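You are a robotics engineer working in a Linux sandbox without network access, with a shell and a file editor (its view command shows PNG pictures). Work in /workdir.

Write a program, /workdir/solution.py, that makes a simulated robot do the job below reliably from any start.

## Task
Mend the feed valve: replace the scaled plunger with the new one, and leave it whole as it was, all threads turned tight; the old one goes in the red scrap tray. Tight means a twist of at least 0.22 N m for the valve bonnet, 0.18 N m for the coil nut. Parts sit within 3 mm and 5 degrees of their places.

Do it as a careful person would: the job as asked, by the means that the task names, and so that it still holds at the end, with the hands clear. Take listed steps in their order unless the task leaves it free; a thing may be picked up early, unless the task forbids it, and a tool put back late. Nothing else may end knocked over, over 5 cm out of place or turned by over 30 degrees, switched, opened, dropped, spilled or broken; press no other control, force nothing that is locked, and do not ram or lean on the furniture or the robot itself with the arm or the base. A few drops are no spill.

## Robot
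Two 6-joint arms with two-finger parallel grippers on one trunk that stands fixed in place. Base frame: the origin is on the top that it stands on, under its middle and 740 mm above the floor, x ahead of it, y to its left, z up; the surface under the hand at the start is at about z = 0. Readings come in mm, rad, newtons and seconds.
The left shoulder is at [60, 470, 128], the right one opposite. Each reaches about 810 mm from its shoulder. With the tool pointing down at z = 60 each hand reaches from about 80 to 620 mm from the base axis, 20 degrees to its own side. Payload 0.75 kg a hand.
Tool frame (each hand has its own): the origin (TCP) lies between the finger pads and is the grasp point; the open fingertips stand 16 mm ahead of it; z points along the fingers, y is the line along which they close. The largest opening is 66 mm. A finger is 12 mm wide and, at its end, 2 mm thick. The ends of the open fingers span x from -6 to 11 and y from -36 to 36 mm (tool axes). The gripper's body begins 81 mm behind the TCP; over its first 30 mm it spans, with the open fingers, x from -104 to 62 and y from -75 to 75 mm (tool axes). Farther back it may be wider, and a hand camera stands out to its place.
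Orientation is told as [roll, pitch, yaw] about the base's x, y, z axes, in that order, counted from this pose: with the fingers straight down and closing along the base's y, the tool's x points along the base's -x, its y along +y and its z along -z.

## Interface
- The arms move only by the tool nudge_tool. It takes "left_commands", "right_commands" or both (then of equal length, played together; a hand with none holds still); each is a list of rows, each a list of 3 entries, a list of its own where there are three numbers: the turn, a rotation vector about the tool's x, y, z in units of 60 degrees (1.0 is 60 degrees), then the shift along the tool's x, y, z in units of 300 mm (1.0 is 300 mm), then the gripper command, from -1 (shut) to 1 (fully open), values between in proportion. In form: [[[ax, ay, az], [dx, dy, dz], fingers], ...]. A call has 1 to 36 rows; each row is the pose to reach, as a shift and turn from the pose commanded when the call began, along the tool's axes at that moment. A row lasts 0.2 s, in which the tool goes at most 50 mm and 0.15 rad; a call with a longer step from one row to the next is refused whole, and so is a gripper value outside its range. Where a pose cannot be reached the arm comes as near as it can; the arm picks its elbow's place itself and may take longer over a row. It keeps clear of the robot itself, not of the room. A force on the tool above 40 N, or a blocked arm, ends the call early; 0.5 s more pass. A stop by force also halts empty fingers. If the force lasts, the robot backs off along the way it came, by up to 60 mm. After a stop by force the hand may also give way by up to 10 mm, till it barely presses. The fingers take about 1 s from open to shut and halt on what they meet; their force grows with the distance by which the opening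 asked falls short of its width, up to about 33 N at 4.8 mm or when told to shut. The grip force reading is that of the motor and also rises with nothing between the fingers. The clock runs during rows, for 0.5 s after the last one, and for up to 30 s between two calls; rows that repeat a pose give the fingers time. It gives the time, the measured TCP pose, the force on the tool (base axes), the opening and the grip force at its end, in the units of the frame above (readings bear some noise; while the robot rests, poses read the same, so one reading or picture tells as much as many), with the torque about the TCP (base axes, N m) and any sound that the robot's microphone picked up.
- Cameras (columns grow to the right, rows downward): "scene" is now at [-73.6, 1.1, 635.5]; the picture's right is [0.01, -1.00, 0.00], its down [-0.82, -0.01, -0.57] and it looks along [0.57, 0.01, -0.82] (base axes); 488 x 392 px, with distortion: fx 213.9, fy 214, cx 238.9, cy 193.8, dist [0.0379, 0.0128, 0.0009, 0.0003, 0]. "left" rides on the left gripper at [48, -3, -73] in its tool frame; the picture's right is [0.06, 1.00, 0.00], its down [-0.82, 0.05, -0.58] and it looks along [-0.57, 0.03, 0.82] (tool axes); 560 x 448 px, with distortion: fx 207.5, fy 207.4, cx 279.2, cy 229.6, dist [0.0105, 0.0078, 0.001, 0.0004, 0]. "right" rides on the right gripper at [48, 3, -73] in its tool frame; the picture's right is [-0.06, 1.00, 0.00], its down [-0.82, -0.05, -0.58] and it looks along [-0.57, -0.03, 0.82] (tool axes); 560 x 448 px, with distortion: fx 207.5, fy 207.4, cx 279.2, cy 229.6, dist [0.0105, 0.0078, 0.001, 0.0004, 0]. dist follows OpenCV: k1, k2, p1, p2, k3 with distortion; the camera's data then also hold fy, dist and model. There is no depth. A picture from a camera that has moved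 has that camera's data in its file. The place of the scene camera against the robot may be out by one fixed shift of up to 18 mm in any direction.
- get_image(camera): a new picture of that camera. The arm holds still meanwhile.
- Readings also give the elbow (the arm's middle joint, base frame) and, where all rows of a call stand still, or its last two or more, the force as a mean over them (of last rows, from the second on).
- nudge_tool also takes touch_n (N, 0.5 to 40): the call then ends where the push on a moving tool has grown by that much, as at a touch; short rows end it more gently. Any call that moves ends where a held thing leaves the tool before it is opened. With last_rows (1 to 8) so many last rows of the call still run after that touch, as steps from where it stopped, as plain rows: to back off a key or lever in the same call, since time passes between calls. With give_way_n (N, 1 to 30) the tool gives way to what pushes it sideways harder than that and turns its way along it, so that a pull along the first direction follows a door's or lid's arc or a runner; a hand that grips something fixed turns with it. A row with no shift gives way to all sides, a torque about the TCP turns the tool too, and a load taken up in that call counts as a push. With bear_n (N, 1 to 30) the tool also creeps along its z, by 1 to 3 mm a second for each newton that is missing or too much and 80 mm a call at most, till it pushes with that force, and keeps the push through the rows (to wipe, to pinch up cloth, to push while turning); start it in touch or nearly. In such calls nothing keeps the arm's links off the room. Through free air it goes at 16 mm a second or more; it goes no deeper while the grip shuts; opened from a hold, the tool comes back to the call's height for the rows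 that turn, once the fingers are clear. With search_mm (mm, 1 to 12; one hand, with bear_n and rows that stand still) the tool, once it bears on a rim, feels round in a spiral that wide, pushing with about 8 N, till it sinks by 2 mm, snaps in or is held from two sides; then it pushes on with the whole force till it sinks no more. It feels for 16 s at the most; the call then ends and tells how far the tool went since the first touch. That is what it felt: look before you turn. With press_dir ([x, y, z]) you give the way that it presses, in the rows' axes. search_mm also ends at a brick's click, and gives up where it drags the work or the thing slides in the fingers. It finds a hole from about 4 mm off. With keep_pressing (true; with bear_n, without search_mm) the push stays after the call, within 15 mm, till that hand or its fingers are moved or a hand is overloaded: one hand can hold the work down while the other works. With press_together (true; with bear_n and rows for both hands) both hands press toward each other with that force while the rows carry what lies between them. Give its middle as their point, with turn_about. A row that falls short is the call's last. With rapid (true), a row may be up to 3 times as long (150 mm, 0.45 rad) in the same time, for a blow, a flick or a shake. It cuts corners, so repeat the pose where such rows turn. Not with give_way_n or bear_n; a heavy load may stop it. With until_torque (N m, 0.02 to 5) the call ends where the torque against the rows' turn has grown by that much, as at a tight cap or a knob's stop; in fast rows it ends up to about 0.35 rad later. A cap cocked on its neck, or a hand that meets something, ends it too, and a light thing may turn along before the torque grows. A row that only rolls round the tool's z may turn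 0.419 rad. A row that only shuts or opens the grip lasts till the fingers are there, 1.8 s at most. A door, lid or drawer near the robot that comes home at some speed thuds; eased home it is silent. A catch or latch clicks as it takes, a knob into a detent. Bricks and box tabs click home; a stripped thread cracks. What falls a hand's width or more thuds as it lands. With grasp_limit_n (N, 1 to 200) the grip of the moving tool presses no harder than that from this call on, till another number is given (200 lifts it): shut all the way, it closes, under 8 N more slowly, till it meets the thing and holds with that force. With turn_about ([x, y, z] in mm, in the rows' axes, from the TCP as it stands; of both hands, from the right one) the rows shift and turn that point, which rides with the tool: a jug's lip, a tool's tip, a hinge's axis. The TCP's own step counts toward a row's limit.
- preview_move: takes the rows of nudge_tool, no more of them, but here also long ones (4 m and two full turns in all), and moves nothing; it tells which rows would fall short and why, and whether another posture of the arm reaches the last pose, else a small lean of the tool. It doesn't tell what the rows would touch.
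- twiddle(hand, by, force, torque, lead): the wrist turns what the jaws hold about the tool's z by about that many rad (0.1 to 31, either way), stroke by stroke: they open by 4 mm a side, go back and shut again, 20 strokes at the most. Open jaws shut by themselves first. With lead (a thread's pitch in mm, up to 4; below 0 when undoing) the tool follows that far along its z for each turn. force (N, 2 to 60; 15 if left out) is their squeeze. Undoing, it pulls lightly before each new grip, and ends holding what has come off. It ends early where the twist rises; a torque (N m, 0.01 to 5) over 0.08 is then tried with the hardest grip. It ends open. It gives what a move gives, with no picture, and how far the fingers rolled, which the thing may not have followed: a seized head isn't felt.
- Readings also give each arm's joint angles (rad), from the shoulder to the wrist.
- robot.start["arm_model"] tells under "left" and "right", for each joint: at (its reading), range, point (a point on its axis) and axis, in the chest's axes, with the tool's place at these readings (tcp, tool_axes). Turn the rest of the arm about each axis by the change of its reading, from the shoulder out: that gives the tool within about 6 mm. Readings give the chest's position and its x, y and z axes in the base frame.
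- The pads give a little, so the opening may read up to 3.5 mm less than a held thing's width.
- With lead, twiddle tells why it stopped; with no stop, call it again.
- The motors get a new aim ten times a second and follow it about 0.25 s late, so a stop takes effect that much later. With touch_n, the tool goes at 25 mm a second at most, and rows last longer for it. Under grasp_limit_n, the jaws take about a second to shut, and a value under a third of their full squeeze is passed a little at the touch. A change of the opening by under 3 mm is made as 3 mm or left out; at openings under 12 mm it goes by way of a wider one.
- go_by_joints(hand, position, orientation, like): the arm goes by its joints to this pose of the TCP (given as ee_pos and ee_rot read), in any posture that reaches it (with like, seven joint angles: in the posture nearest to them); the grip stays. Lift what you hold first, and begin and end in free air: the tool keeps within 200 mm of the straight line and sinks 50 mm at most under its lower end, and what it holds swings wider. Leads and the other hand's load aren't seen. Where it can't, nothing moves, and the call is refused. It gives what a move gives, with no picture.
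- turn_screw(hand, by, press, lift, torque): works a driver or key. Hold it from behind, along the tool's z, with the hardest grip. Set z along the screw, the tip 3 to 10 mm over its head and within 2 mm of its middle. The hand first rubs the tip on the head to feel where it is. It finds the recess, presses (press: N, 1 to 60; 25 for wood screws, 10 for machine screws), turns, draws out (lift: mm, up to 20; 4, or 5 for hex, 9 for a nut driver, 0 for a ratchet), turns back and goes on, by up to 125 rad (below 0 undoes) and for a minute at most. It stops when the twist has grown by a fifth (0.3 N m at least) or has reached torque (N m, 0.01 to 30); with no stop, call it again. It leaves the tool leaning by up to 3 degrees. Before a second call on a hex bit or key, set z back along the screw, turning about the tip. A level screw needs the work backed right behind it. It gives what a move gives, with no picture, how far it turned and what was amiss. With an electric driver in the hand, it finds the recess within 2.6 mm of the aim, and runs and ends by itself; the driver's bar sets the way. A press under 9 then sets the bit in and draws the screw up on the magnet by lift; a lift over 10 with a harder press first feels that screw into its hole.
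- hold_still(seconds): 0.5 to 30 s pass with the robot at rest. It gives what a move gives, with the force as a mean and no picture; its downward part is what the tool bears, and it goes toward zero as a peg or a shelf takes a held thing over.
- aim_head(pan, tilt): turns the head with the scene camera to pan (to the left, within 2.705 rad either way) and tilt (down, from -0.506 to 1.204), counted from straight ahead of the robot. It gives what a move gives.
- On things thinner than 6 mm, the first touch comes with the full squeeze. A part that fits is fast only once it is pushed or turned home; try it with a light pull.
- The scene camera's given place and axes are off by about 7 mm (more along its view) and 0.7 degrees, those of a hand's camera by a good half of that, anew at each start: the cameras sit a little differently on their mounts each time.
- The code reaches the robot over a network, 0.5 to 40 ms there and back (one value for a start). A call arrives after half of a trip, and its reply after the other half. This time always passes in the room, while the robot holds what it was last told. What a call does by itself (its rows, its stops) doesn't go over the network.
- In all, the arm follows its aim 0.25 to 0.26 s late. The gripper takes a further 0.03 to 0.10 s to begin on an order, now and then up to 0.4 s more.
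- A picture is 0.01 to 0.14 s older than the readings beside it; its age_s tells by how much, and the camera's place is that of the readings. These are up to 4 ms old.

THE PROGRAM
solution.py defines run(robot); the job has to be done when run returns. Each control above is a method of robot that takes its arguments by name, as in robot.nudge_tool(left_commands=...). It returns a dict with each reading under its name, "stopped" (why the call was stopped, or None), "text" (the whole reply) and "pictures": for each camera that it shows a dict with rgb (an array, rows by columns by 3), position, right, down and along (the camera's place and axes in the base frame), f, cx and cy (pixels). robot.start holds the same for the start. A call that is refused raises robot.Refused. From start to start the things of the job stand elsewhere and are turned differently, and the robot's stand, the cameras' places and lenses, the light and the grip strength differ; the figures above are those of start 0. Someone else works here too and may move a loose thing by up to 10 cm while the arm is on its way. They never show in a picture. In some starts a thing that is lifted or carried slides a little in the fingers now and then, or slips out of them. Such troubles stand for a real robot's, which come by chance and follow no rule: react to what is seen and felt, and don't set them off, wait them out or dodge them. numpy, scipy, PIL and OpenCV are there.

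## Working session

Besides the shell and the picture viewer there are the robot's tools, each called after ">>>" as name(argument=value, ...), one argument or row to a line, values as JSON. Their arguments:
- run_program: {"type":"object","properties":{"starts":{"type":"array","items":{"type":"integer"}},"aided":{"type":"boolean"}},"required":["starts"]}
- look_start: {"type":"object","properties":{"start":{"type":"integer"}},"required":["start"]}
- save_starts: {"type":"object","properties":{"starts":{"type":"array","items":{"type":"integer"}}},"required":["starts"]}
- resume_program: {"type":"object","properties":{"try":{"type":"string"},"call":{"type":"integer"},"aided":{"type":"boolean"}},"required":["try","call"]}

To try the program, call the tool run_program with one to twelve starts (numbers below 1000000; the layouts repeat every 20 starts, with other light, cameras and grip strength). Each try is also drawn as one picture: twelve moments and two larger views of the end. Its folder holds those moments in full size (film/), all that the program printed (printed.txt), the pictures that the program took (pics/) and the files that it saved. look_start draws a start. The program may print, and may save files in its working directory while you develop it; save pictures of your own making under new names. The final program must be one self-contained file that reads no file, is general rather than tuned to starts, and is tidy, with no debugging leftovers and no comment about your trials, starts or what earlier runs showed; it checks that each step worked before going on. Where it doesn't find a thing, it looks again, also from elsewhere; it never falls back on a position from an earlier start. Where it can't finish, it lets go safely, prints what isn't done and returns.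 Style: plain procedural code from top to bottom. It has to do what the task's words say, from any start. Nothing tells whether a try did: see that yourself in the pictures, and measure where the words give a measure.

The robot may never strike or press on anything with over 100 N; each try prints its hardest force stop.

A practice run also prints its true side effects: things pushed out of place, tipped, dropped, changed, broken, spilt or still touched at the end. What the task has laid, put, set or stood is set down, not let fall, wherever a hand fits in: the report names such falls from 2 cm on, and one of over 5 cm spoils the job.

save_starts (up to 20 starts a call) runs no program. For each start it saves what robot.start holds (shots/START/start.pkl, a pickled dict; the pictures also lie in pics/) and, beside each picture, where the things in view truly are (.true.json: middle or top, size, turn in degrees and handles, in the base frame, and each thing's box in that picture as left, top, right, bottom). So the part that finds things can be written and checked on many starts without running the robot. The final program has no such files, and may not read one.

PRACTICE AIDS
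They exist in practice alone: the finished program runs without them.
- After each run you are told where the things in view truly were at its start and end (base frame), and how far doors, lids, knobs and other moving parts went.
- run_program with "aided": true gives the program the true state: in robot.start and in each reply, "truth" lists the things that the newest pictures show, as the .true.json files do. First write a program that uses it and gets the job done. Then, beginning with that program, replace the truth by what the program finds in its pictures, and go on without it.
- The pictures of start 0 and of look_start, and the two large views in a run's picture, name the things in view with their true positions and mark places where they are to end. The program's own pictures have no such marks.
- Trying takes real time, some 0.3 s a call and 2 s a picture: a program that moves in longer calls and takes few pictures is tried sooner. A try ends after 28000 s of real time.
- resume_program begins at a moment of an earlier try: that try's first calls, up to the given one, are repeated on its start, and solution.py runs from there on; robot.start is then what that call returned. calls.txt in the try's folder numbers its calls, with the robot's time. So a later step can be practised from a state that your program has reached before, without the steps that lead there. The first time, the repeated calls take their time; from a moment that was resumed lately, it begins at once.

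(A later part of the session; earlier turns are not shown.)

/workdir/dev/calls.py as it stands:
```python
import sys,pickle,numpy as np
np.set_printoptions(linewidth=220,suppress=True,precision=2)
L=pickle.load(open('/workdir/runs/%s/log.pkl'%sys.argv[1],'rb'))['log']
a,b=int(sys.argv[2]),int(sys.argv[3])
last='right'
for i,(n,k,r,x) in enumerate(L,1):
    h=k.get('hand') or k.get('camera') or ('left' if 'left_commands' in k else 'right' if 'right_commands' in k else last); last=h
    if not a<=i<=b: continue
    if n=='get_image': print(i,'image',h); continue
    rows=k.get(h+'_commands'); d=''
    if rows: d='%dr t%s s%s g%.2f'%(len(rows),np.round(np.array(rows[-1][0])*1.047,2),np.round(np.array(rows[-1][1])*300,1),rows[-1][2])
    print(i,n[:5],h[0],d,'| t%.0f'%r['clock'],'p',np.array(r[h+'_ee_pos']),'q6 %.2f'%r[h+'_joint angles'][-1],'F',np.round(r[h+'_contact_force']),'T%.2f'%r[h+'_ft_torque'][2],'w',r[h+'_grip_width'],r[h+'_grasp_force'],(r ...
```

```bash
cd /workdir && cat > dev/tw.py <<'E'
import sys,pickle,numpy as np
L=pickle.load(open('/workdir/runs/%s/log.pkl'%sys.argv[1],'rb'))['log']
a,b=int(sys.argv[2]),int(sys.argv[3]); out=[]; last='right'
for i,(n,k,r,x) in enumerate(L,1):
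    h=k.get('hand') or k.get('camera') or ('left' if 'left_commands' in k else 'right' if 'right_commands' in k else last); last=h
    if not a<=i<=b or n=='get_image': continue
    if r[h+'_grasp_force']<5:
        if out and out[-1]!='\n': out.append('\n')
        continue
    p=r[h+'_ee_pos']
    if not out or out[-1]=='\n': out.append('[%d] (%.1f %.1f %.1f)'%(i,*p)); p0=np.array(p)
    s=r.get('stopped') or ''
    d=np.array(p)-p0
    out.append('%s%.2f:%.0f/%.1f%s%s'%('g' if n[0]=='g' else '',r[h+'_joint angles'][-1],100*r[h+'_ft_torque'][2],r[h+'_grip_width'],'(%.0f,%.0f)'%tuple(d[:2]) if np.hypot(*d[:2])>1.5 else '',' TQ' if 'torque' in s else ' LEFT' if 'left the' in s else ''))
print(' '.join(out))
E
python3 dev/tw.py 030_start15 385 578; python3 dev/tw.py 030_start15 265 325
```

```text
[385] (356.7 -21.2 171.9) 1.02:-6/26.7 1.02:-3/26.7 1.02:0/26.7 1.03:13/26.7 1.03:13/26.7(1,2) 1.03:-10/26.7 1.03:9/26.7 1.03:-11/26.7 1.03:0/26.7 1.03:0/26.7(-0,2) 1.03:-1/26.7 1.03:-1/26.7 1.04:11/26.7 g1.04:-3/26.7 
 [409] (356.0 -20.2 155.3) -2.59:-7/26.5 2.59:10/26.5 
 [413] (356.1 -20.2 155.2) -2.59:-11/26.2 2.58:6/26.2 
 [417] (356.1 -20.4 155.5) -2.59:-11/26.2 2.58:11/26.2 
 [423] (356.8 -19.9 154.6) -2.58:9/26.3 0.99:-11/26.3 TQ g0.99:4/26.3 2.59:12/26.3 
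 [432] (355.6 -20.5 150.0) -2.58:6/26.6 -1.93:-13/26.6 TQ g-1.93:1/26.6 2.59:11/26.6 
 [440] (356.1 -20.5 151.1) -2.58:1/26.9 -1.34:-9/26.9 TQ g-1.35:12/26.9 2.59:14/26.9 
 [446] (355.7 -20.8 148.6) -2.59:-16/26.9 2.59:14/26.9 
 [450] (356.4 -20.3 147.8) -2.60:-12/26.9 -1.33:9/26.9 0.39:61/26.5 1.31:-10/0.0(-17,7) LEFT g1.30:1/0.0(-17,7) 1.32:10/0.0(-17,8) 1.36:8/0.0(-17,9) 1.39:6/0.0(-16,8) 1.42:7/0.0(-16,9) 1.45:5/0.0(-16,9) 
 [476] (356.2 -20.9 150.2) -2.58:8/26.9 -0.85:-3/0.0(8,-10) LEFT g-0.85:1/0.0(9,-11) -0.83:8/0.0(10,-13) -0.79:10/0.0(9,-14) -0.76:10/0.0(9,-13) -0.73:9/0.0(9,-13) -0.70:10/0.0(9,-13) 
 [500] (355.6 -19.8 149.7) -2.60:-1/26.9 -0.85:2/0.0(9,-12) LEFT g-0.85:-5/0.0(12,-13) -0.83:7/0.0(12,-13) -0.80:8/0.0(12,-13) -0.77:8/0.0(12,-13) -0.74:8/0.0(12,-13) -0.71:8/0.0(12,-13) 
 [522] (356.6 -19.2 151.3) -2.60:-17/26.9 -1.34:-2/0.0(13,-11) LEFT g-1.34:0/0.0(13,-11) -1.31:10/0.0(13,-11) -1.28:6/0.0(13,-11) -1.26:7/0.0(13,-10) -1.23:11/0.0(13,-10) -1.20:8/0.0(13,-10) 
 [542] (355.6 -19.6 148.5) -2.58:7/26.9 -1.32:-12/0.0(16,-12) LEFT g-1.32:4/0.0(16,-12) -1.30:4/0.0(16,-12) -1.26:8/0.0(16,-12) -1.23:10/0.0(16,-11) -1.20:5/0.0(16,-10) -1.17:13/0.0(17,-10) 
 [560] (355.9 -20.4 148.0) 0.01:5/26.9 0.04:40/26.9 0.06:43/26.9 0.08:36/26.9 0.10:36/26.9 0.12:36/26.9 0.14:29/26.7 0.18:29/26.7 0.22:21/26.5 0.26:26/26.3 0.30:36/26.2 0.32:42/26.2 0.34:41/26.0 0.36:47/26.2 0.38:50/26.2 0.39:54/26.2 

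[265] (355.0 -21.8 81.8) -2.59:-15/42.1 -0.05:-18/42.1 TQ g-0.05:8/42.1 -0.03:12/42.1 0.00:17/42.1 0.03:15/42.1 0.06:15/42.1 0.09:17/42.1 2.58:16/42.1 
 [277] (355.6 -21.7 77.7) -2.60:13/42.4 -0.88:65/42.6 -0.03:14/40.0(-4,-6) TQ g-0.03:11/39.9(-4,-6) -0.02:62/39.9(-4,-6) 0.01:50/39.8(-4,-6) 0.06:5/38.6(-5,-7) 0.08:8/38.2(-6,-7) 0.11:10/37.5(-7,-7) 
 [296] (356.4 -20.1 76.6) -2.60:-11/41.4 -1.82:-6/34.3(15,-6) TQ g-1.82:6/34.3(15,-6) -1.82:53/34.3(15,-6) -1.80:92/34.2(16,-6) -1.75:25/31.1(17,-7) -1.71:4/5.5(25,-12) LEFT g-1.71:-1/5.2(25,-12) -1.69:23/4.3(26,-12) 
 [315] (356.1 -19.3 80.3) 0.00:1/41.6 0.02:48/41.6 0.03:73/41.6 0.04:100/41.7 
```

```bash
cd /workdir && sed -n '/> pick_up r coil/,$p' runs/030_start17/trace.txt | sed -E 's/inspect (\S+) coil = //' | cut -c1-140 | head -40; N=$(sed -n '/> put_on r+coil/,$p' runs/030_start17/trace.txt | grep inspect | sed -E 's/^\[([0-9]+)\].*/\1/' | sed -n '2,5p'); python3 dev/show.py 030_start17 $N --raw -c 4 -s 1.9 --half 85
```

```text
[321] > pick_up r coil
[324] spot r coil = True boa 1.00 coi 1.00 at [-118.7 -284.6   12. ] tilt [ 0. -0.]
[326] True boa 0.97 coi 0.99 at [-118.7 -285.1   12. ] tilt [-0. -0.]
[327] settle r = None [ 0.6 -0.4  0.1]
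[329] True boa 1.00 coi 0.99 at [-118.6 -285.4   11.8] tilt [-0.2  0.2] inhand [ 3.5 -0.1 -0.1]
[329] take_hold r coil = True 43.4
[329] > install r+coil
[329] > put_on r+coil
[331] True boa 0.91 coi 0.98 at [-119.6 -285.6  160.5] tilt [-0.4  0.2] inhand [ 3.5 -0.1 -0. ]
[333] True boa 0.56 bod 0.67 bon 0.50 coi 0.98 at [ -0.9  -0.2 157.2] tilt [0.2 0.3] inhand [ 3.4 -0.2 -0. ]
[338] settle r+coil = None [0.8 0.5 1.4]
[339] True boa 0.61 bod 0.74 bon 0.79 coi 0.98 at [ -1.1  -0.9 147.7] tilt [0.4 0.6] inhand [ 3.4 -0.3  0. ]
[344] settle r+coil = None [-0.1 -0.5 -0.7]
[348] lower_in r+coil = False at [ -0.2   0.8 117.8] tilt [-0.6 -0.9] inhand [ 3.4 -0.3  0. ]
[349] True boa 0.65 bod 0.71 bon 0.71 coi 0.96 at [  0.1   0.8 117.6] tilt [-0.6 -0.9] inhand [ 3.4 -0.3  0. ]
[350] settle r+coil = None [-0.   0.3 -0.4]
[351] True boa 0.60 bod 0.76 bon 0.82 coi 0.95 at [ -0.9  -0.4 121.7] tilt [0.3 0.4] inhand [ 3.4 -0.3 -0. ]
[351] settle r+coil = None [ 0.2  0.4 -0.1]
[352] lower_in r+coil = False at [  0.2   1.2 117.8] tilt [-0.4 -0.7] inhand [ 3.4 -0.3 -0. ]
[353] True boa 0.63 bod 0.69 bon 0.29 coi 0.96 at [  0.3   1.3 118. ] tilt [-0.5 -0.7] inhand [ 3.4 -0.2  0. ]
[354] settle r+coil = None [ 0.2 -0.9  0.2]
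[355] True boa 0.64 bod 0.73 bon 0.58 coi 0.95 at [ -0.8  -0.2 121.9] tilt [0.1 0.1] inhand [ 3.4 -0.3  0. ]
[360] settle r+coil = None [-0.1  0.4  0.1]
[361] lower_in r+coil = False at [  0.5   0.7 117.6] tilt [-0.2 -0.6] inhand [ 3.4 -0.3  0. ]
[362] True boa 0.66 bod 0.72 bon 0.47 coi 0.96 at [  0.4   1.1 117.9] tilt [-0.2 -0.7] inhand [ 3.4 -0.3 -0. ]
[366] settle r+coil = None [-0.1 -0.6 -0.1]
[367] True boa 0.61 bod 0.78 bon 0.86 coi 0.97 at [  0.2   1.8 121.8] tilt [0.1 0. ] inhand [ 3.4 -0.2 -0. ]
[367] settle r+coil = None [-0.  -0.5  0.1]
[368] lower_in r+coil = False at [ -0.4   1.  116.9] tilt [-0.3 -0.6] inhand [ 3.4 -0.2 -0. ]
[369] True boa 0.65 bod 0.78 bon 0.65 coi 0.96 at [ -0.4   1.1 117.3] tilt [-0.3 -0.7] inhand [ 3.4 -0.2  0. ]
[372] settle r+coil = None [ 0.1 -0.5  0.3]
[373] True boa 0.66 bod 0.72 coi 0.94 at [ -1.9  -0.2 120.5] tilt [0.2 0.2] inhand [ 3.4 -0.3  0. ]
[373] settle r+coil = None [-0.   0.2  0.9]
[374] lower_in r+coil = False at [ -0.4   0.9 117.5] tilt [-0.2 -0.6] inhand [ 3.4 -0.3  0. ]
[375] True boa 0.68 bod 0.75 bon 0.57 coi 0.98 at [ -0.5   1.3 117.6] tilt [-0.2 -0.7] inhand [ 3.4 -0.2  0. ]
[386] settle r+coil = None [-0.4 -0.5 -1. ]
[387] True boa 0.64 bod 0.75 bon 0.73 coi 0.97 at [  1.1   0.1 122.6] tilt [-0.1 -0.1] inhand [ 3.4 -0.3  0. ]
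[395] settle r+coil = None [-0.2 -0.3  0.6]
[396] lower_in r+coil = False at [ -0.    0.8 117.8] tilt [-0.4 -0.6] inhand [ 3.4 -0.3  0. ]
[397] True boa 0.66 bod 0.77 bon 0.41 coi 0.96 at [ -0.    0.8 117.7] tilt [-0.4 -0.6] inhand [ 3.4 -0.3  0. ]
```

View /tmp/m.png

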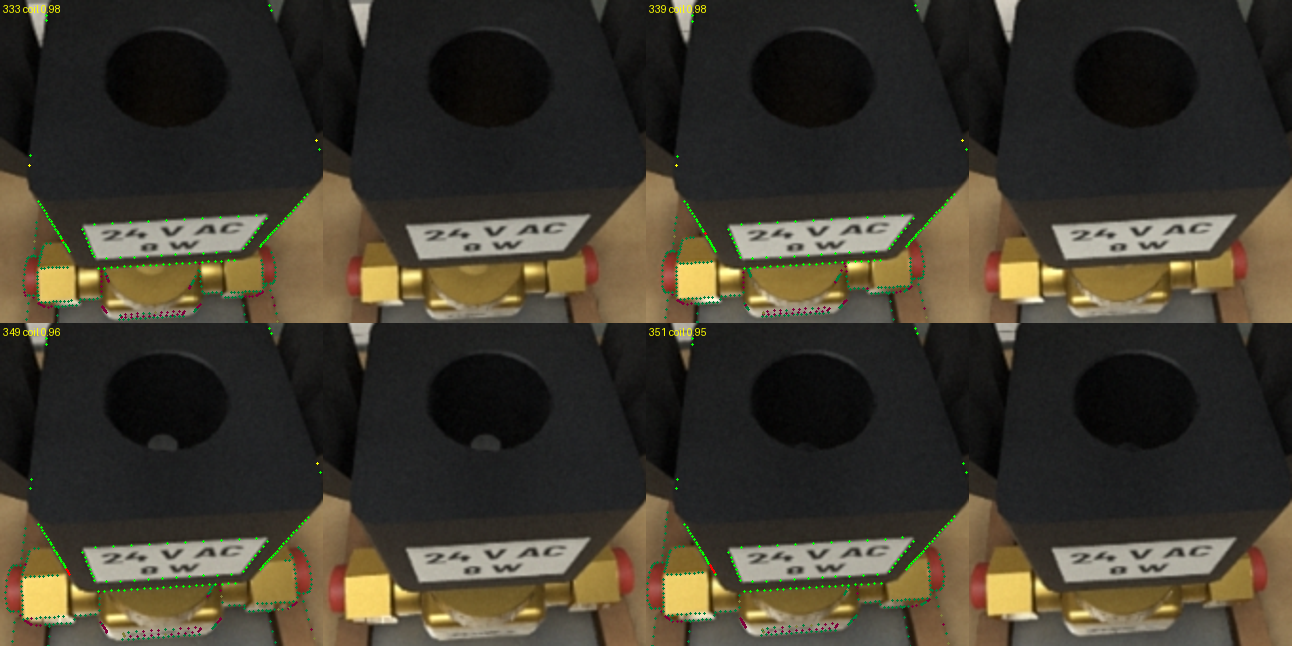

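```bash
cd /workdir && for p in coil washer nut bonnet "new plunger"; do echo "== $p"; for r in runs/02[679]* runs/030*; do L=$(grep "lower_in .+$p" $r/trace.txt | sed -E 's/.*= (T|F)[a-z]+ at \[ *([-0-9.]+) +([-0-9.]+) +([-0-9.]+) *\].*/\1(\2,\3,\4)/' | tr '\n' ' '); [ -n "$L" ] && echo -n "${r#runs/0}: $L; " | sed 's/_start/s/'; done; echo; done; python3 dev/calls.py 030_start17 339 353 | cut -c1-150
```

```text
== coil
26s1: T(-0.4,0.5,78.6) ; 26s2: T(-0.5,0.3,79.8) ; 26s4: T(0.,0.,78.4) ; 26s7: T(-0.1,0.2,79.) ; 26s8: T(-0.,-0.8,78.7) ; 27s10: T(-0.8,-1.1,79.) ; 27s18: T(-1.2,0.3,78.1) ; 27s3: T(-0.5,0.1,78.6) ; 27s4: T(-0.6,0.4,77.6) ; 27s9: T(-0.2,-0.2,79.7) ; 29s5: T(0.4,-0.2,79.) ; 30s11: T(0.,0.3,78.1) ; 30s12: T(-1.2,0.2,79.) ; 30s13: T(-0.2,0.1,78.5) ; 30s14: T(0.3,0.,78.7) ; 30s15: T(0.8,0.4,78.5) ; 30s17: F(-0.2,0.8,117.8) F(0.2,1.2,117.8) F(0.5,0.7,117.6) F(-0.4,1.,116.9) F(-0.4,0.9,117.5) F(-0.,0.8,117.8) F(-0.5,2.4,118.) F(-0.8,1.8,117.2) F(0.8,1.2,118.) ; 30s19: T(0.1,-0.,78.7) ; 
== washer
26s1: T(0.1,0.9,122.) ; 26s2: T(-0.1,0.3,122.9) ; 26s4: T(-0.6,0.7,122.9) ; 26s7: T(-0.,1.1,121.1) ; 26s8: T(0.3,0.1,123.) ; 27s10: T(-0.6,0.5,122.2) ; 27s18: T(0.2,0.,121.) ; 27s3: T(-0.2,0.4,121.6) ; 27s4: T(0.3,-0.3,122.1) ; 27s9: T(0.7,0.2,122.2) ; 29s5: F(-0.2,0.8,139.) F(0.3,0.9,143.2) F(0.7,0.1,142.3) F(0.1,0.1,141.7) T(-0.3,0.5,122.1) ; 30s11: T(-0.,0.7,123.) ; 30s12: T(-0.,0.5,122.3) ; 30s13: T(-0.4,-0.7,123.1) ; 30s14: T(1.,1.,121.9) ; 30s15: T(0.9,0.4,122.) ; 30s19: T(-0.3,0.,122.2) ; 
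== nut
26s1: T(-0.6,0.7,137.3) ; 26s2: T(0.2,0.7,137.4) ; 26s7: T(0.5,0.5,136.9) ; 26s8: T(-0.1,-0.3,136.7) ; 27s10: T(-0.3,-0.4,136.) ; 27s18: T(0.3,0.1,138.5) ; 27s3: T(0.1,0.6,138.8) ; 27s4: T(-0.2,-0.3,136.8) ; 27s9: T(-0.,-0.1,136.8) ; 29s5: T(0.3,-0.4,138.8) ; 30s11: T(-0.1,-0.,137.2) ; 30s12: T(-0.2,0.6,138.7) ; 30s13: T(0.1,-0.1,137.) ; 30s14: T(1.3,0.1,136.8) ; 30s15: T(0.1,0.8,137.9) ; 30s19: T(-0.5,0.6,136.8) ; 
== bonnet
26s1: T(-0.8,0.6,65.4) ; 26s2: T(-0.3,0.3,64.8) ; 26s4: T(-1.5,0.1,64.5) ; 26s7: T(-0.9,-0.3,64.2) ; 26s8: T(-1.8,-0.4,64.4) ; 27s10: T(-1.2,-0.5,65.1) ; 27s18: T(-1.8,1.2,64.) ; 27s3: F(0.3,0.4,72.6) T(0.1,0.,65.4) ; 27s4: T(-1.5,-0.3,63.7) ; 27s9: T(-1.,-0.5,64.8) ; 29s5: T(-1.,-0.3,63.2) ; 30s11: T(-0.5,-0.4,63.) ; 30s12: T(-0.7,-0.1,65.5) ; 30s13: T(-0.5,0.3,63.5) ; 30s14: T(-0.3,0.,63.4) ; 30s15: T(-0.3,-0.9,64.8) ; 30s16: T(-1.,-0.7,63.7) ; 30s17: T(-1.2,0.2,64.7) ; 30s19: T(-1.2,0.1,64.6) ; 30s6: T(-0.5,-0.1,64.7) ; 
== new plunger
26s1: T(0.3,1.9,57.1) ; 26s2: T(0.8,0.5,58.6) ; 26s4: T(-0.6,-0.1,56.6) ; 26s7: T(-0.,0.5,56.7) ; 26s8: T(-0.3,0.5,58.6) ; 27s10: T(0.3,1.1,58.7) ; 27s18: T(0.8,2.4,60.) ; 27s3: T(0.4,0.9,57.2) ; 27s4: T(1.2,2.3,56.9) ; 27s6: F(-0.2,-0.7,62.6) F(0.1,-0.6,63.2) F(-1.,-0.2,62.7) F(0.5,1.5,63.3) F(-0.5,0.8,63.1) F(0.6,-0.,64.8) F(0.,-0.,64.2) F(-1.,-0.6,64.5) F(-1.,0.6,65.3) ; 27s9: T(0.3,0.1,59.2) ; 29s5: T(1.1,-0.3,58.3) ; 30s11: T(0.5,0.5,58.) ; 30s12: T(0.5,-0.6,58.1) ; 30s13: T(-0.2,-0.7,58.7) ; 30s14: T(0.3,-0.2,58.4) ; 30s15: T(-0.6,0.1,58.1) ; 30s16: T(0.5,0.1,56.9) ; 30s17: T(-0.2,0.5,58.5) ; 30s19: T(0.,0.6,59.2) ; 30s6: T(0.6,0.3,57.2) ; 
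339 image right
340 nudge r 2r t[-0.04 -0.02  0.01] s[ -1.5   1.8 -12.7] g-1.00 | t570 p [361.3 -21.4 174.1] q6 0.99 F [-1. -0. -5.] T0.03 w 43.4 32.9 
341 nudge r 2r t[ 0.05  0.03 -0.01] s[ 1.4 -1.6 21.2] g-1.00 | t571 p [360.5 -23.3 169.3] q6 0.99 F [1. 2. 2.] T-0.06 w 43.4 32.8 
342 nudge r 2r t[-0.05 -0.03  0.01] s[ -3.8  -1.4 -20.7] g-1.00 | t572 p [362.  -21.6 173.1] q6 0.99 F [ 4.  8. -2.] T0.05 w 43.4 32.7 
343 nudge r 2r t[ 0.05  0.03 -0.  ] s[ 4.4  0.6 20.4] g-1.00 | t572 p [360.8 -23.9 167.8] q6 0.99 F [-5. -7. -2.] T0.04 w 43.4 33.0 
344 nudge r 4r t[-0.04 -0.03 -0.01] s[ -0.6  -0.6 -17.7] g-1.00 | t574 p [362.3 -21.9 171.8] q6 0.99 F [ 9. 14.  2.] T0.00 w 43.4 33.2 
345 nudge r 7r t[-0.    0.    0.01] s[ 0.4  0.4 11.4] g-1.00 | t576 p [362.6 -22.1 161.4] q6 0.99 F [10. 15.  2.] T0.00 w 43.4 32.8 
346 nudge r 7r t[-0.  0. -0.] s[ 0.4  0.6 10.8] g-1.00 | t578 p [362.6 -22.1 150.5] q6 0.99 F [ 8. 12.  2.] T0.04 w 43.4 33.1 
347 nudge r 7r t[ 0. -0. -0.] s[ 0.1  0.3 10.5] g-1.00 | t580 p [362.6 -22.4 140.6] q6 0.99 F [ 9. 14.  2.] T0.03 w 43.4 32.9 
348 nudge r 7r t[ 0.03  0.02 -0.  ] s[ 0.3  0.6 27.2] g-1.00 | t582 p [362.  -22.6 140.1] q6 0.99 F [ 2.  3. 16.] T0.04 w 43.4 33.1 
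349 image right
350 nudge r 5r t[-0.   -0.    0.01] s[ -0.4  -0.9 -20.9] g-1.00 | t584 p [361.2 -23.1 144.4] q6 0.99 F [ -8. -12.  -5.] T0.05 w 43.4 33.2 
351 image right
352 nudge r 7r t[-0.03 -0.02 -0.01] s[ 0.  -0.2 -0.3] g-1.00 | t586 p [362.2 -21.8 140.7] q6 0.99 F [ 8. 12.  5.] T-0.04 w 43.4 32.7 
353 image right
```

```bash
cd /workdir && head -5 runs/030_start17/calls.txt | cut -c1-160; sed -n '346,352p' runs/030_start17/calls.txt | cut -c1-160; grep "lower_in r+washer" runs/029_start5/trace.txt | cut -c1-100; cp solution.py /tmp/sol_030.py
cat > solution.py <<'E'
import numpy as np
def run(robot):
    s=robot.start
    print(s['right_ee_pos'], s['right_contact_force'])
    row=[[0,0,0],[0,0,0],-1]
    r=robot.nudge_tool(right_commands=[row]*2,bear_n=3,search_mm=3)
    print(r['text'][:900])
    r=robot.get_image(camera='right')
E
```

```text
1 2.4 s go_by_joints
2 3.8 s go_by_joints
3 6.6 s nudge_tool
4 6.6 s get_image
5 11.0 s nudge_tool
346 577.9 s nudge_tool
347 579.9 s nudge_tool
348 581.9 s nudge_tool
349 581.9 s get_image
350 583.7 s nudge_tool
351 583.8 s get_image
352 586.0 s nudge_tool
[510] lower_in r+washer = False at [ -0.2   0.8 139. ] tilt [-0.6 -0.9] inhand [ 2.6 -0.2  0.1]
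[514] lower_in r+washer = False at [  0.3   0.9 143.2] tilt [-0.6 -1. ] inhand [ 2.7 -0.2  0. ]
[530] lower_in r+washer = False at [  0.7   0.1 142.3] tilt [-0.6 -0.8] inhand [ 2.7 -0.2 -0. ]
[537] lower_in r+washer = False at [  0.1   0.1 141.7] tilt [-0.3 -0.8] inhand [ 2.7 -0.2 -0. ]
[549] lower_in r+washer = True at [ -0.3   0.5 122.1] tilt [-0.  -0.2] inhand [ 2.7 -0.2 -0. ]
```

>>> resume_program(
  try="030_start17",
  call=352,
)

```text
start 17: the program ran to its end; ended at 597 s after 2 calls; force stops 0; side effects: feed coil is still touched; picture: runs/031_start17/film.png
truly, at the start (base frame, mm): new plunger middle [275.0, -202.0, 38.0], turned -17.0 degrees; valve coil middle [360.0, -20.0, 101.0], turned -90.0 degrees; coil washer middle [355.0, -20.0, 126.0], turned -90.0 degrees; valve bonnet middle [355.0, -20.0, 102.0], turned -90.0 degrees; coil nut middle [355.0, -20.0, 137.0], turned -90.0 degrees; red scrap tray top [405.0, 190.0, 16.0], turned -180.0 degrees; feed valve body middle [355.0, -20.0, 43.0], turned -90.0 degrees; valve kit board middle [355.0, -20.0, 14.0], turned -90.0 degrees; red scrap tray middle [405.0, 190.0, 26.0], turned -90.0 degrees; valve leaflet middle [637.0, 195.0, 133.0], turned -90.0 degrees; red plug middle [224.0, 438.0, 7.0], turned -90.0 degrees
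truly, at the end (base frame, mm): new plunger middle [355.0, -20.0, 84.0], turned -17.0 degrees; valve coil middle [360.0, -20.0, 101.0], turned -90.0 degrees; coil washer middle [386.0, -245.0, 16.0], turned -89.0 degrees; valve bonnet middle [355.0, -20.0, 102.0], turned 2.0 degrees; coil nut middle [386.0, -154.0, 19.0], turned 130.0 degrees; scaled plunger middle [406.0, 189.0, 42.0], turned -89.0 degrees; red scrap tray top [405.0, 190.0, 16.0], turned 180.0 degrees; feed valve body middle [355.0, -20.0, 43.0], turned -90.0 degrees; valve kit board middle [355.0, -20.0, 14.0], turned -90.0 degrees; red scrap tray middle [405.0, 190.0, 26.0], turned -90.0 degrees; red plug middle [224.0, 438.0, 7.0], turned -90.0 degrees; red plug middle [224.0, 462.0, 7.0], turned -90.0 degrees; yellow plug middle [224.0, 485.0, 7.0], turned -90.0 degrees; yellow plug middle [224.0, 509.0, 7.0], turned -90.0 degrees; green plug middle [224.0, 532.0, 7.0], turned -90.0 degrees; red lead middle [381.0, 450.0, 3.0]
[362.2, -21.9, 140.6] [7.6, 11.6, 3.9]
clock: 597.1
left_ee_pos: [219.1, 309.4, 250.5]
left_ee_rot: [0.012, -0.028, -0.026]
left_contact_force: [0.3, -0.3, 0.4]
left_mean force: [-0.03, 0.05, -0.09]
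left_ft_torque: [0.0, -0.03, 0.01]
left_grip_width: 27.5
left_grasp_force: 0.1
left_joint angles: [0.815, -0.443, 0.0, 1.929, -0.028, 1.646, 0.785]
left_elbow: [9.2, 525.0, 425.0]
right_ee_pos: [361.4, -23.0, 101.6]
right_ee_rot: [-0.014, -0.021, 0.007]
right_contact_force: [5.0, 7.6, 4.4]
right_mean force: [0.23, 0.61, 3.93]
right_ft_torque: [-0.3, 0.09, 0.02]
right_grip_width: 43.4
right_grasp_force: 33.2
right_joint angles: [0.986, 0.707, 0.0, 0.918, -0.024, 1.518, 0.981]
right_elbow: [191.9, -269.9, 317.9]
right joints allow a turn about the tool's z of: [1.92, -4.014]
the right tool went since the first touch: [-0.6, -0.4, -38.8]
chest position: [0.0, 0.0, 127.9]
chest axes: [[1.0, 0.0, 0.0], [0.0, 1.0, 0.0], [0.0, 0.0, 1.0]]
```

>>> resume_program(
  try="029_start5",
  call=514,
)

```text
start 5: the program ran to its end; ended at 764 s after 2 calls; force stops 0; side effects: feed cover is still touched; picture: runs/032_start5/film.png
truly, at the start (base frame, mm): new plunger middle [287.0, -272.0, 38.0], turned -36.0 degrees; valve coil middle [360.0, -20.0, 101.0], turned -90.0 degrees; coil washer middle [355.0, -20.0, 126.0], turned -90.0 degrees; valve bonnet middle [355.0, -20.0, 102.0], turned -90.0 degrees; coil nut middle [355.0, -20.0, 137.0], turned -90.0 degrees; red scrap tray top [405.0, 190.0, 16.0], turned -180.0 degrees; feed valve body middle [355.0, -20.0, 43.0], turned -90.0 degrees; valve kit board middle [355.0, -20.0, 14.0], turned -90.0 degrees; red scrap tray middle [405.0, 190.0, 26.0], turned -90.0 degrees; valve leaflet middle [644.0, 198.0, 133.0], turned -91.0 degrees; red plug middle [224.0, 438.0, 7.0], turned -90.0 degrees
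truly, at the end (base frame, mm): new plunger middle [356.0, -20.0, 84.0], turned -22.0 degrees; valve coil middle [360.0, -20.0, 101.0], turned -91.0 degrees; coil washer middle [356.0, -19.0, 126.0], turned -93.0 degrees; valve bonnet middle [355.0, -20.0, 102.0], turned 15.0 degrees; coil nut middle [266.0, -156.0, 19.0], turned 105.0 degrees; scaled plunger middle [405.0, 188.0, 42.0], turned -88.0 degrees; red scrap tray top [405.0, 190.0, 16.0], turned -180.0 degrees; feed valve body middle [355.0, -20.0, 43.0], turned -91.0 degrees; valve kit board middle [355.0, -20.0, 14.0], turned -90.0 degrees; red scrap tray middle [405.0, 190.0, 26.0], turned -90.0 degrees; red plug middle [224.0, 438.0, 7.0], turned -90.0 degrees; red plug middle [224.0, 462.0, 7.0], turned -90.0 degrees; yellow plug middle [224.0, 485.0, 7.0], turned -90.0 degrees; red lead middle [381.0, 451.0, 3.0]; yellow plug middle [224.0, 509.0, 7.0], turned -90.0 degrees; green plug middle [224.0, 532.0, 7.0], turned -90.0 degrees
[359.1, -17.4, 159.4] [5.7, 9.0, 8.7]
clock: 763.9
left_ee_pos: [259.5, 306.3, 249.2]
left_ee_rot: [-0.009, -0.035, 0.019]
left_contact_force: [0.7, -0.1, -0.4]
left_mean force: [0.12, 0.11, 0.11]
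left_ft_torque: [-0.03, 0.04, -0.04]
left_grip_width: 27.6
left_grasp_force: 0.0
left_joint angles: [0.698, -0.353, 0.0, 1.861, -0.016, 1.602, 0.716]
left_elbow: [24.0, 500.9, 430.1]
right_ee_pos: [359.5, -17.2, 138.6]
right_ee_rot: [-0.009, -0.056, -0.091]
right_contact_force: [1.9, 2.5, 1.8]
right_mean force: [4.69, 7.26, 4.89]
right_ft_torque: [-0.08, 0.11, 0.05]
right_grip_width: 34.8
right_grasp_force: 33.1
right_joint angles: [1.005, 0.705, 0.0, 0.799, -0.054, 1.62, 1.093]
right_elbow: [188.0, -267.8, 318.0]
right joints allow a turn about the tool's z of: [1.92, -4.014]
the right tool went since the first touch: [0.2, -0.1, -21.0]
chest position: [0.0, -0.0, 128.1]
chest axes: [[1.0, 0.0, 0.0], [0.0, 1.0, 0.0], [0.0, 0.0, 1.
```

```bash
cd /workdir && sed -n '/> put_on r+washer/,/lower_in r+washer = True/p' runs/029_start5/trace.txt | sed -E 's/inspect (\S+) washer = //' | cut -c1-150; N=$(sed -n '/> put_on r+washer/,/lower_in r+washer = True/p' runs/029_start5/trace.txt | grep inspect | sed -E 's/^\[([0-9]+)\].*/\1/' | sed -n '3,6p'); python3 dev/show.py 029_start5 $N --raw -c 4 -s 2.4 --half 66
```

```text
[486] > put_on r+washer
[488] True boa 0.68 bod 0.90 bon 0.87 coi 0.97 was 1.00 at [  28.6 -133.2  160.7] tilt [-0.1 -0.6] inhand [ 2.4 -0.2  0.3]
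[490] True boa 0.72 bod 0.87 coi 0.98 was 0.98 at [ -1.2  -1.4 154.9] tilt [0.2 0.4] inhand [ 2.6 -0.2  0.2]
[495] settle r+washer = None [ 0.5 -0.5 -1.5]
[496] True boa 0.69 bod 0.90 coi 0.99 was 1.00 at [ -0.8   0.6 150.4] tilt [ 0.1 -0.1] inhand [ 2.6 -0.2  0.1]
[508] settle r+washer = None [-1.   0.1 -1.6]
[510] lower_in r+washer = False at [ -0.2   0.8 139. ] tilt [-0.6 -0.9] inhand [ 2.6 -0.2  0.1]
[511] True boa 0.76 bod 0.86 coi 0.97 was 1.00 at [  0.5   0.5 139.6] tilt [-0.7 -0.9] inhand [ 2.7 -0.2  0. ]
[512] settle r+washer = None [ 0.2 -0.2  0.2]
[513] True boa 0.75 bod 0.85 coi 1.00 was 1.00 at [ -0.2   0.  143.3] tilt [0.2 0.2] inhand [ 2.7 -0.2  0. ]
[513] settle r+washer = None [ 0.1 -0.2  0.3]
[514] lower_in r+washer = False at [  0.3   0.9 143.2] tilt [-0.6 -1. ] inhand [ 2.7 -0.2  0. ]
[515] True boa 0.75 bod 0.88 coi 0.98 was 1.00 at [ -0.    1.  143.2] tilt [-0.6 -1.1] inhand [ 2.7 -0.2  0. ]
[521] settle r+washer = None [0.  0.9 0.9]
[522] True boa 0.74 bod 0.88 coi 0.99 was 0.98 at [ -0.6  -1.9 145.9] tilt [0.1 0.2] inhand [ 2.7 -0.2 -0. ]
[529] settle r+washer = None [ 0.1 -0.5 -0.2]
[530] lower_in r+washer = False at [  0.7   0.1 142.3] tilt [-0.6 -0.8] inhand [ 2.7 -0.2 -0. ]
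[531] True boa 0.75 bod 0.85 coi 0.98 was 1.00 at [  0.7   0.2 142.1] tilt [-0.5 -0.8] inhand [ 2.7 -0.2 -0. ]
[532] settle r+washer = None [ 1.  -0.  -1.2]
[533] True boa 0.75 bod 0.86 coi 0.95 was 1.00 at [  0.5   0.4 147.4] tilt [-0.1  0. ] inhand [ 2.7 -0.2 -0. ]
[536] settle r+washer = None [0.4 0.1 0. ]
[537] lower_in r+washer = False at [  0.1   0.1 141.7] tilt [-0.3 -0.8] inhand [ 2.7 -0.2 -0. ]
[538] True boa 0.77 bod 0.85 coi 0.97 was 1.00 at [ -0.3   0.5 141.2] tilt [-0.2 -0.8] inhand [ 2.7 -0.2 -0. ]
[542] settle r+washer = None [-0.5 -0.5  0.4]
[543] True boa 0.76 bod 0.86 coi 0.97 was 1.00 at [ -0.2  -0.2 145.1] tilt [-0.1 -0.1] inhand [ 2.7 -0.2 -0. ]
[546] settle r+washer = None [0.4 0.1 0.1]
[549] lower_in r+washer = True at [ -0.3   0.5 122.1] tilt [-0.  -0.2] inhand [ 2.7 -0.2 -0. ]
```

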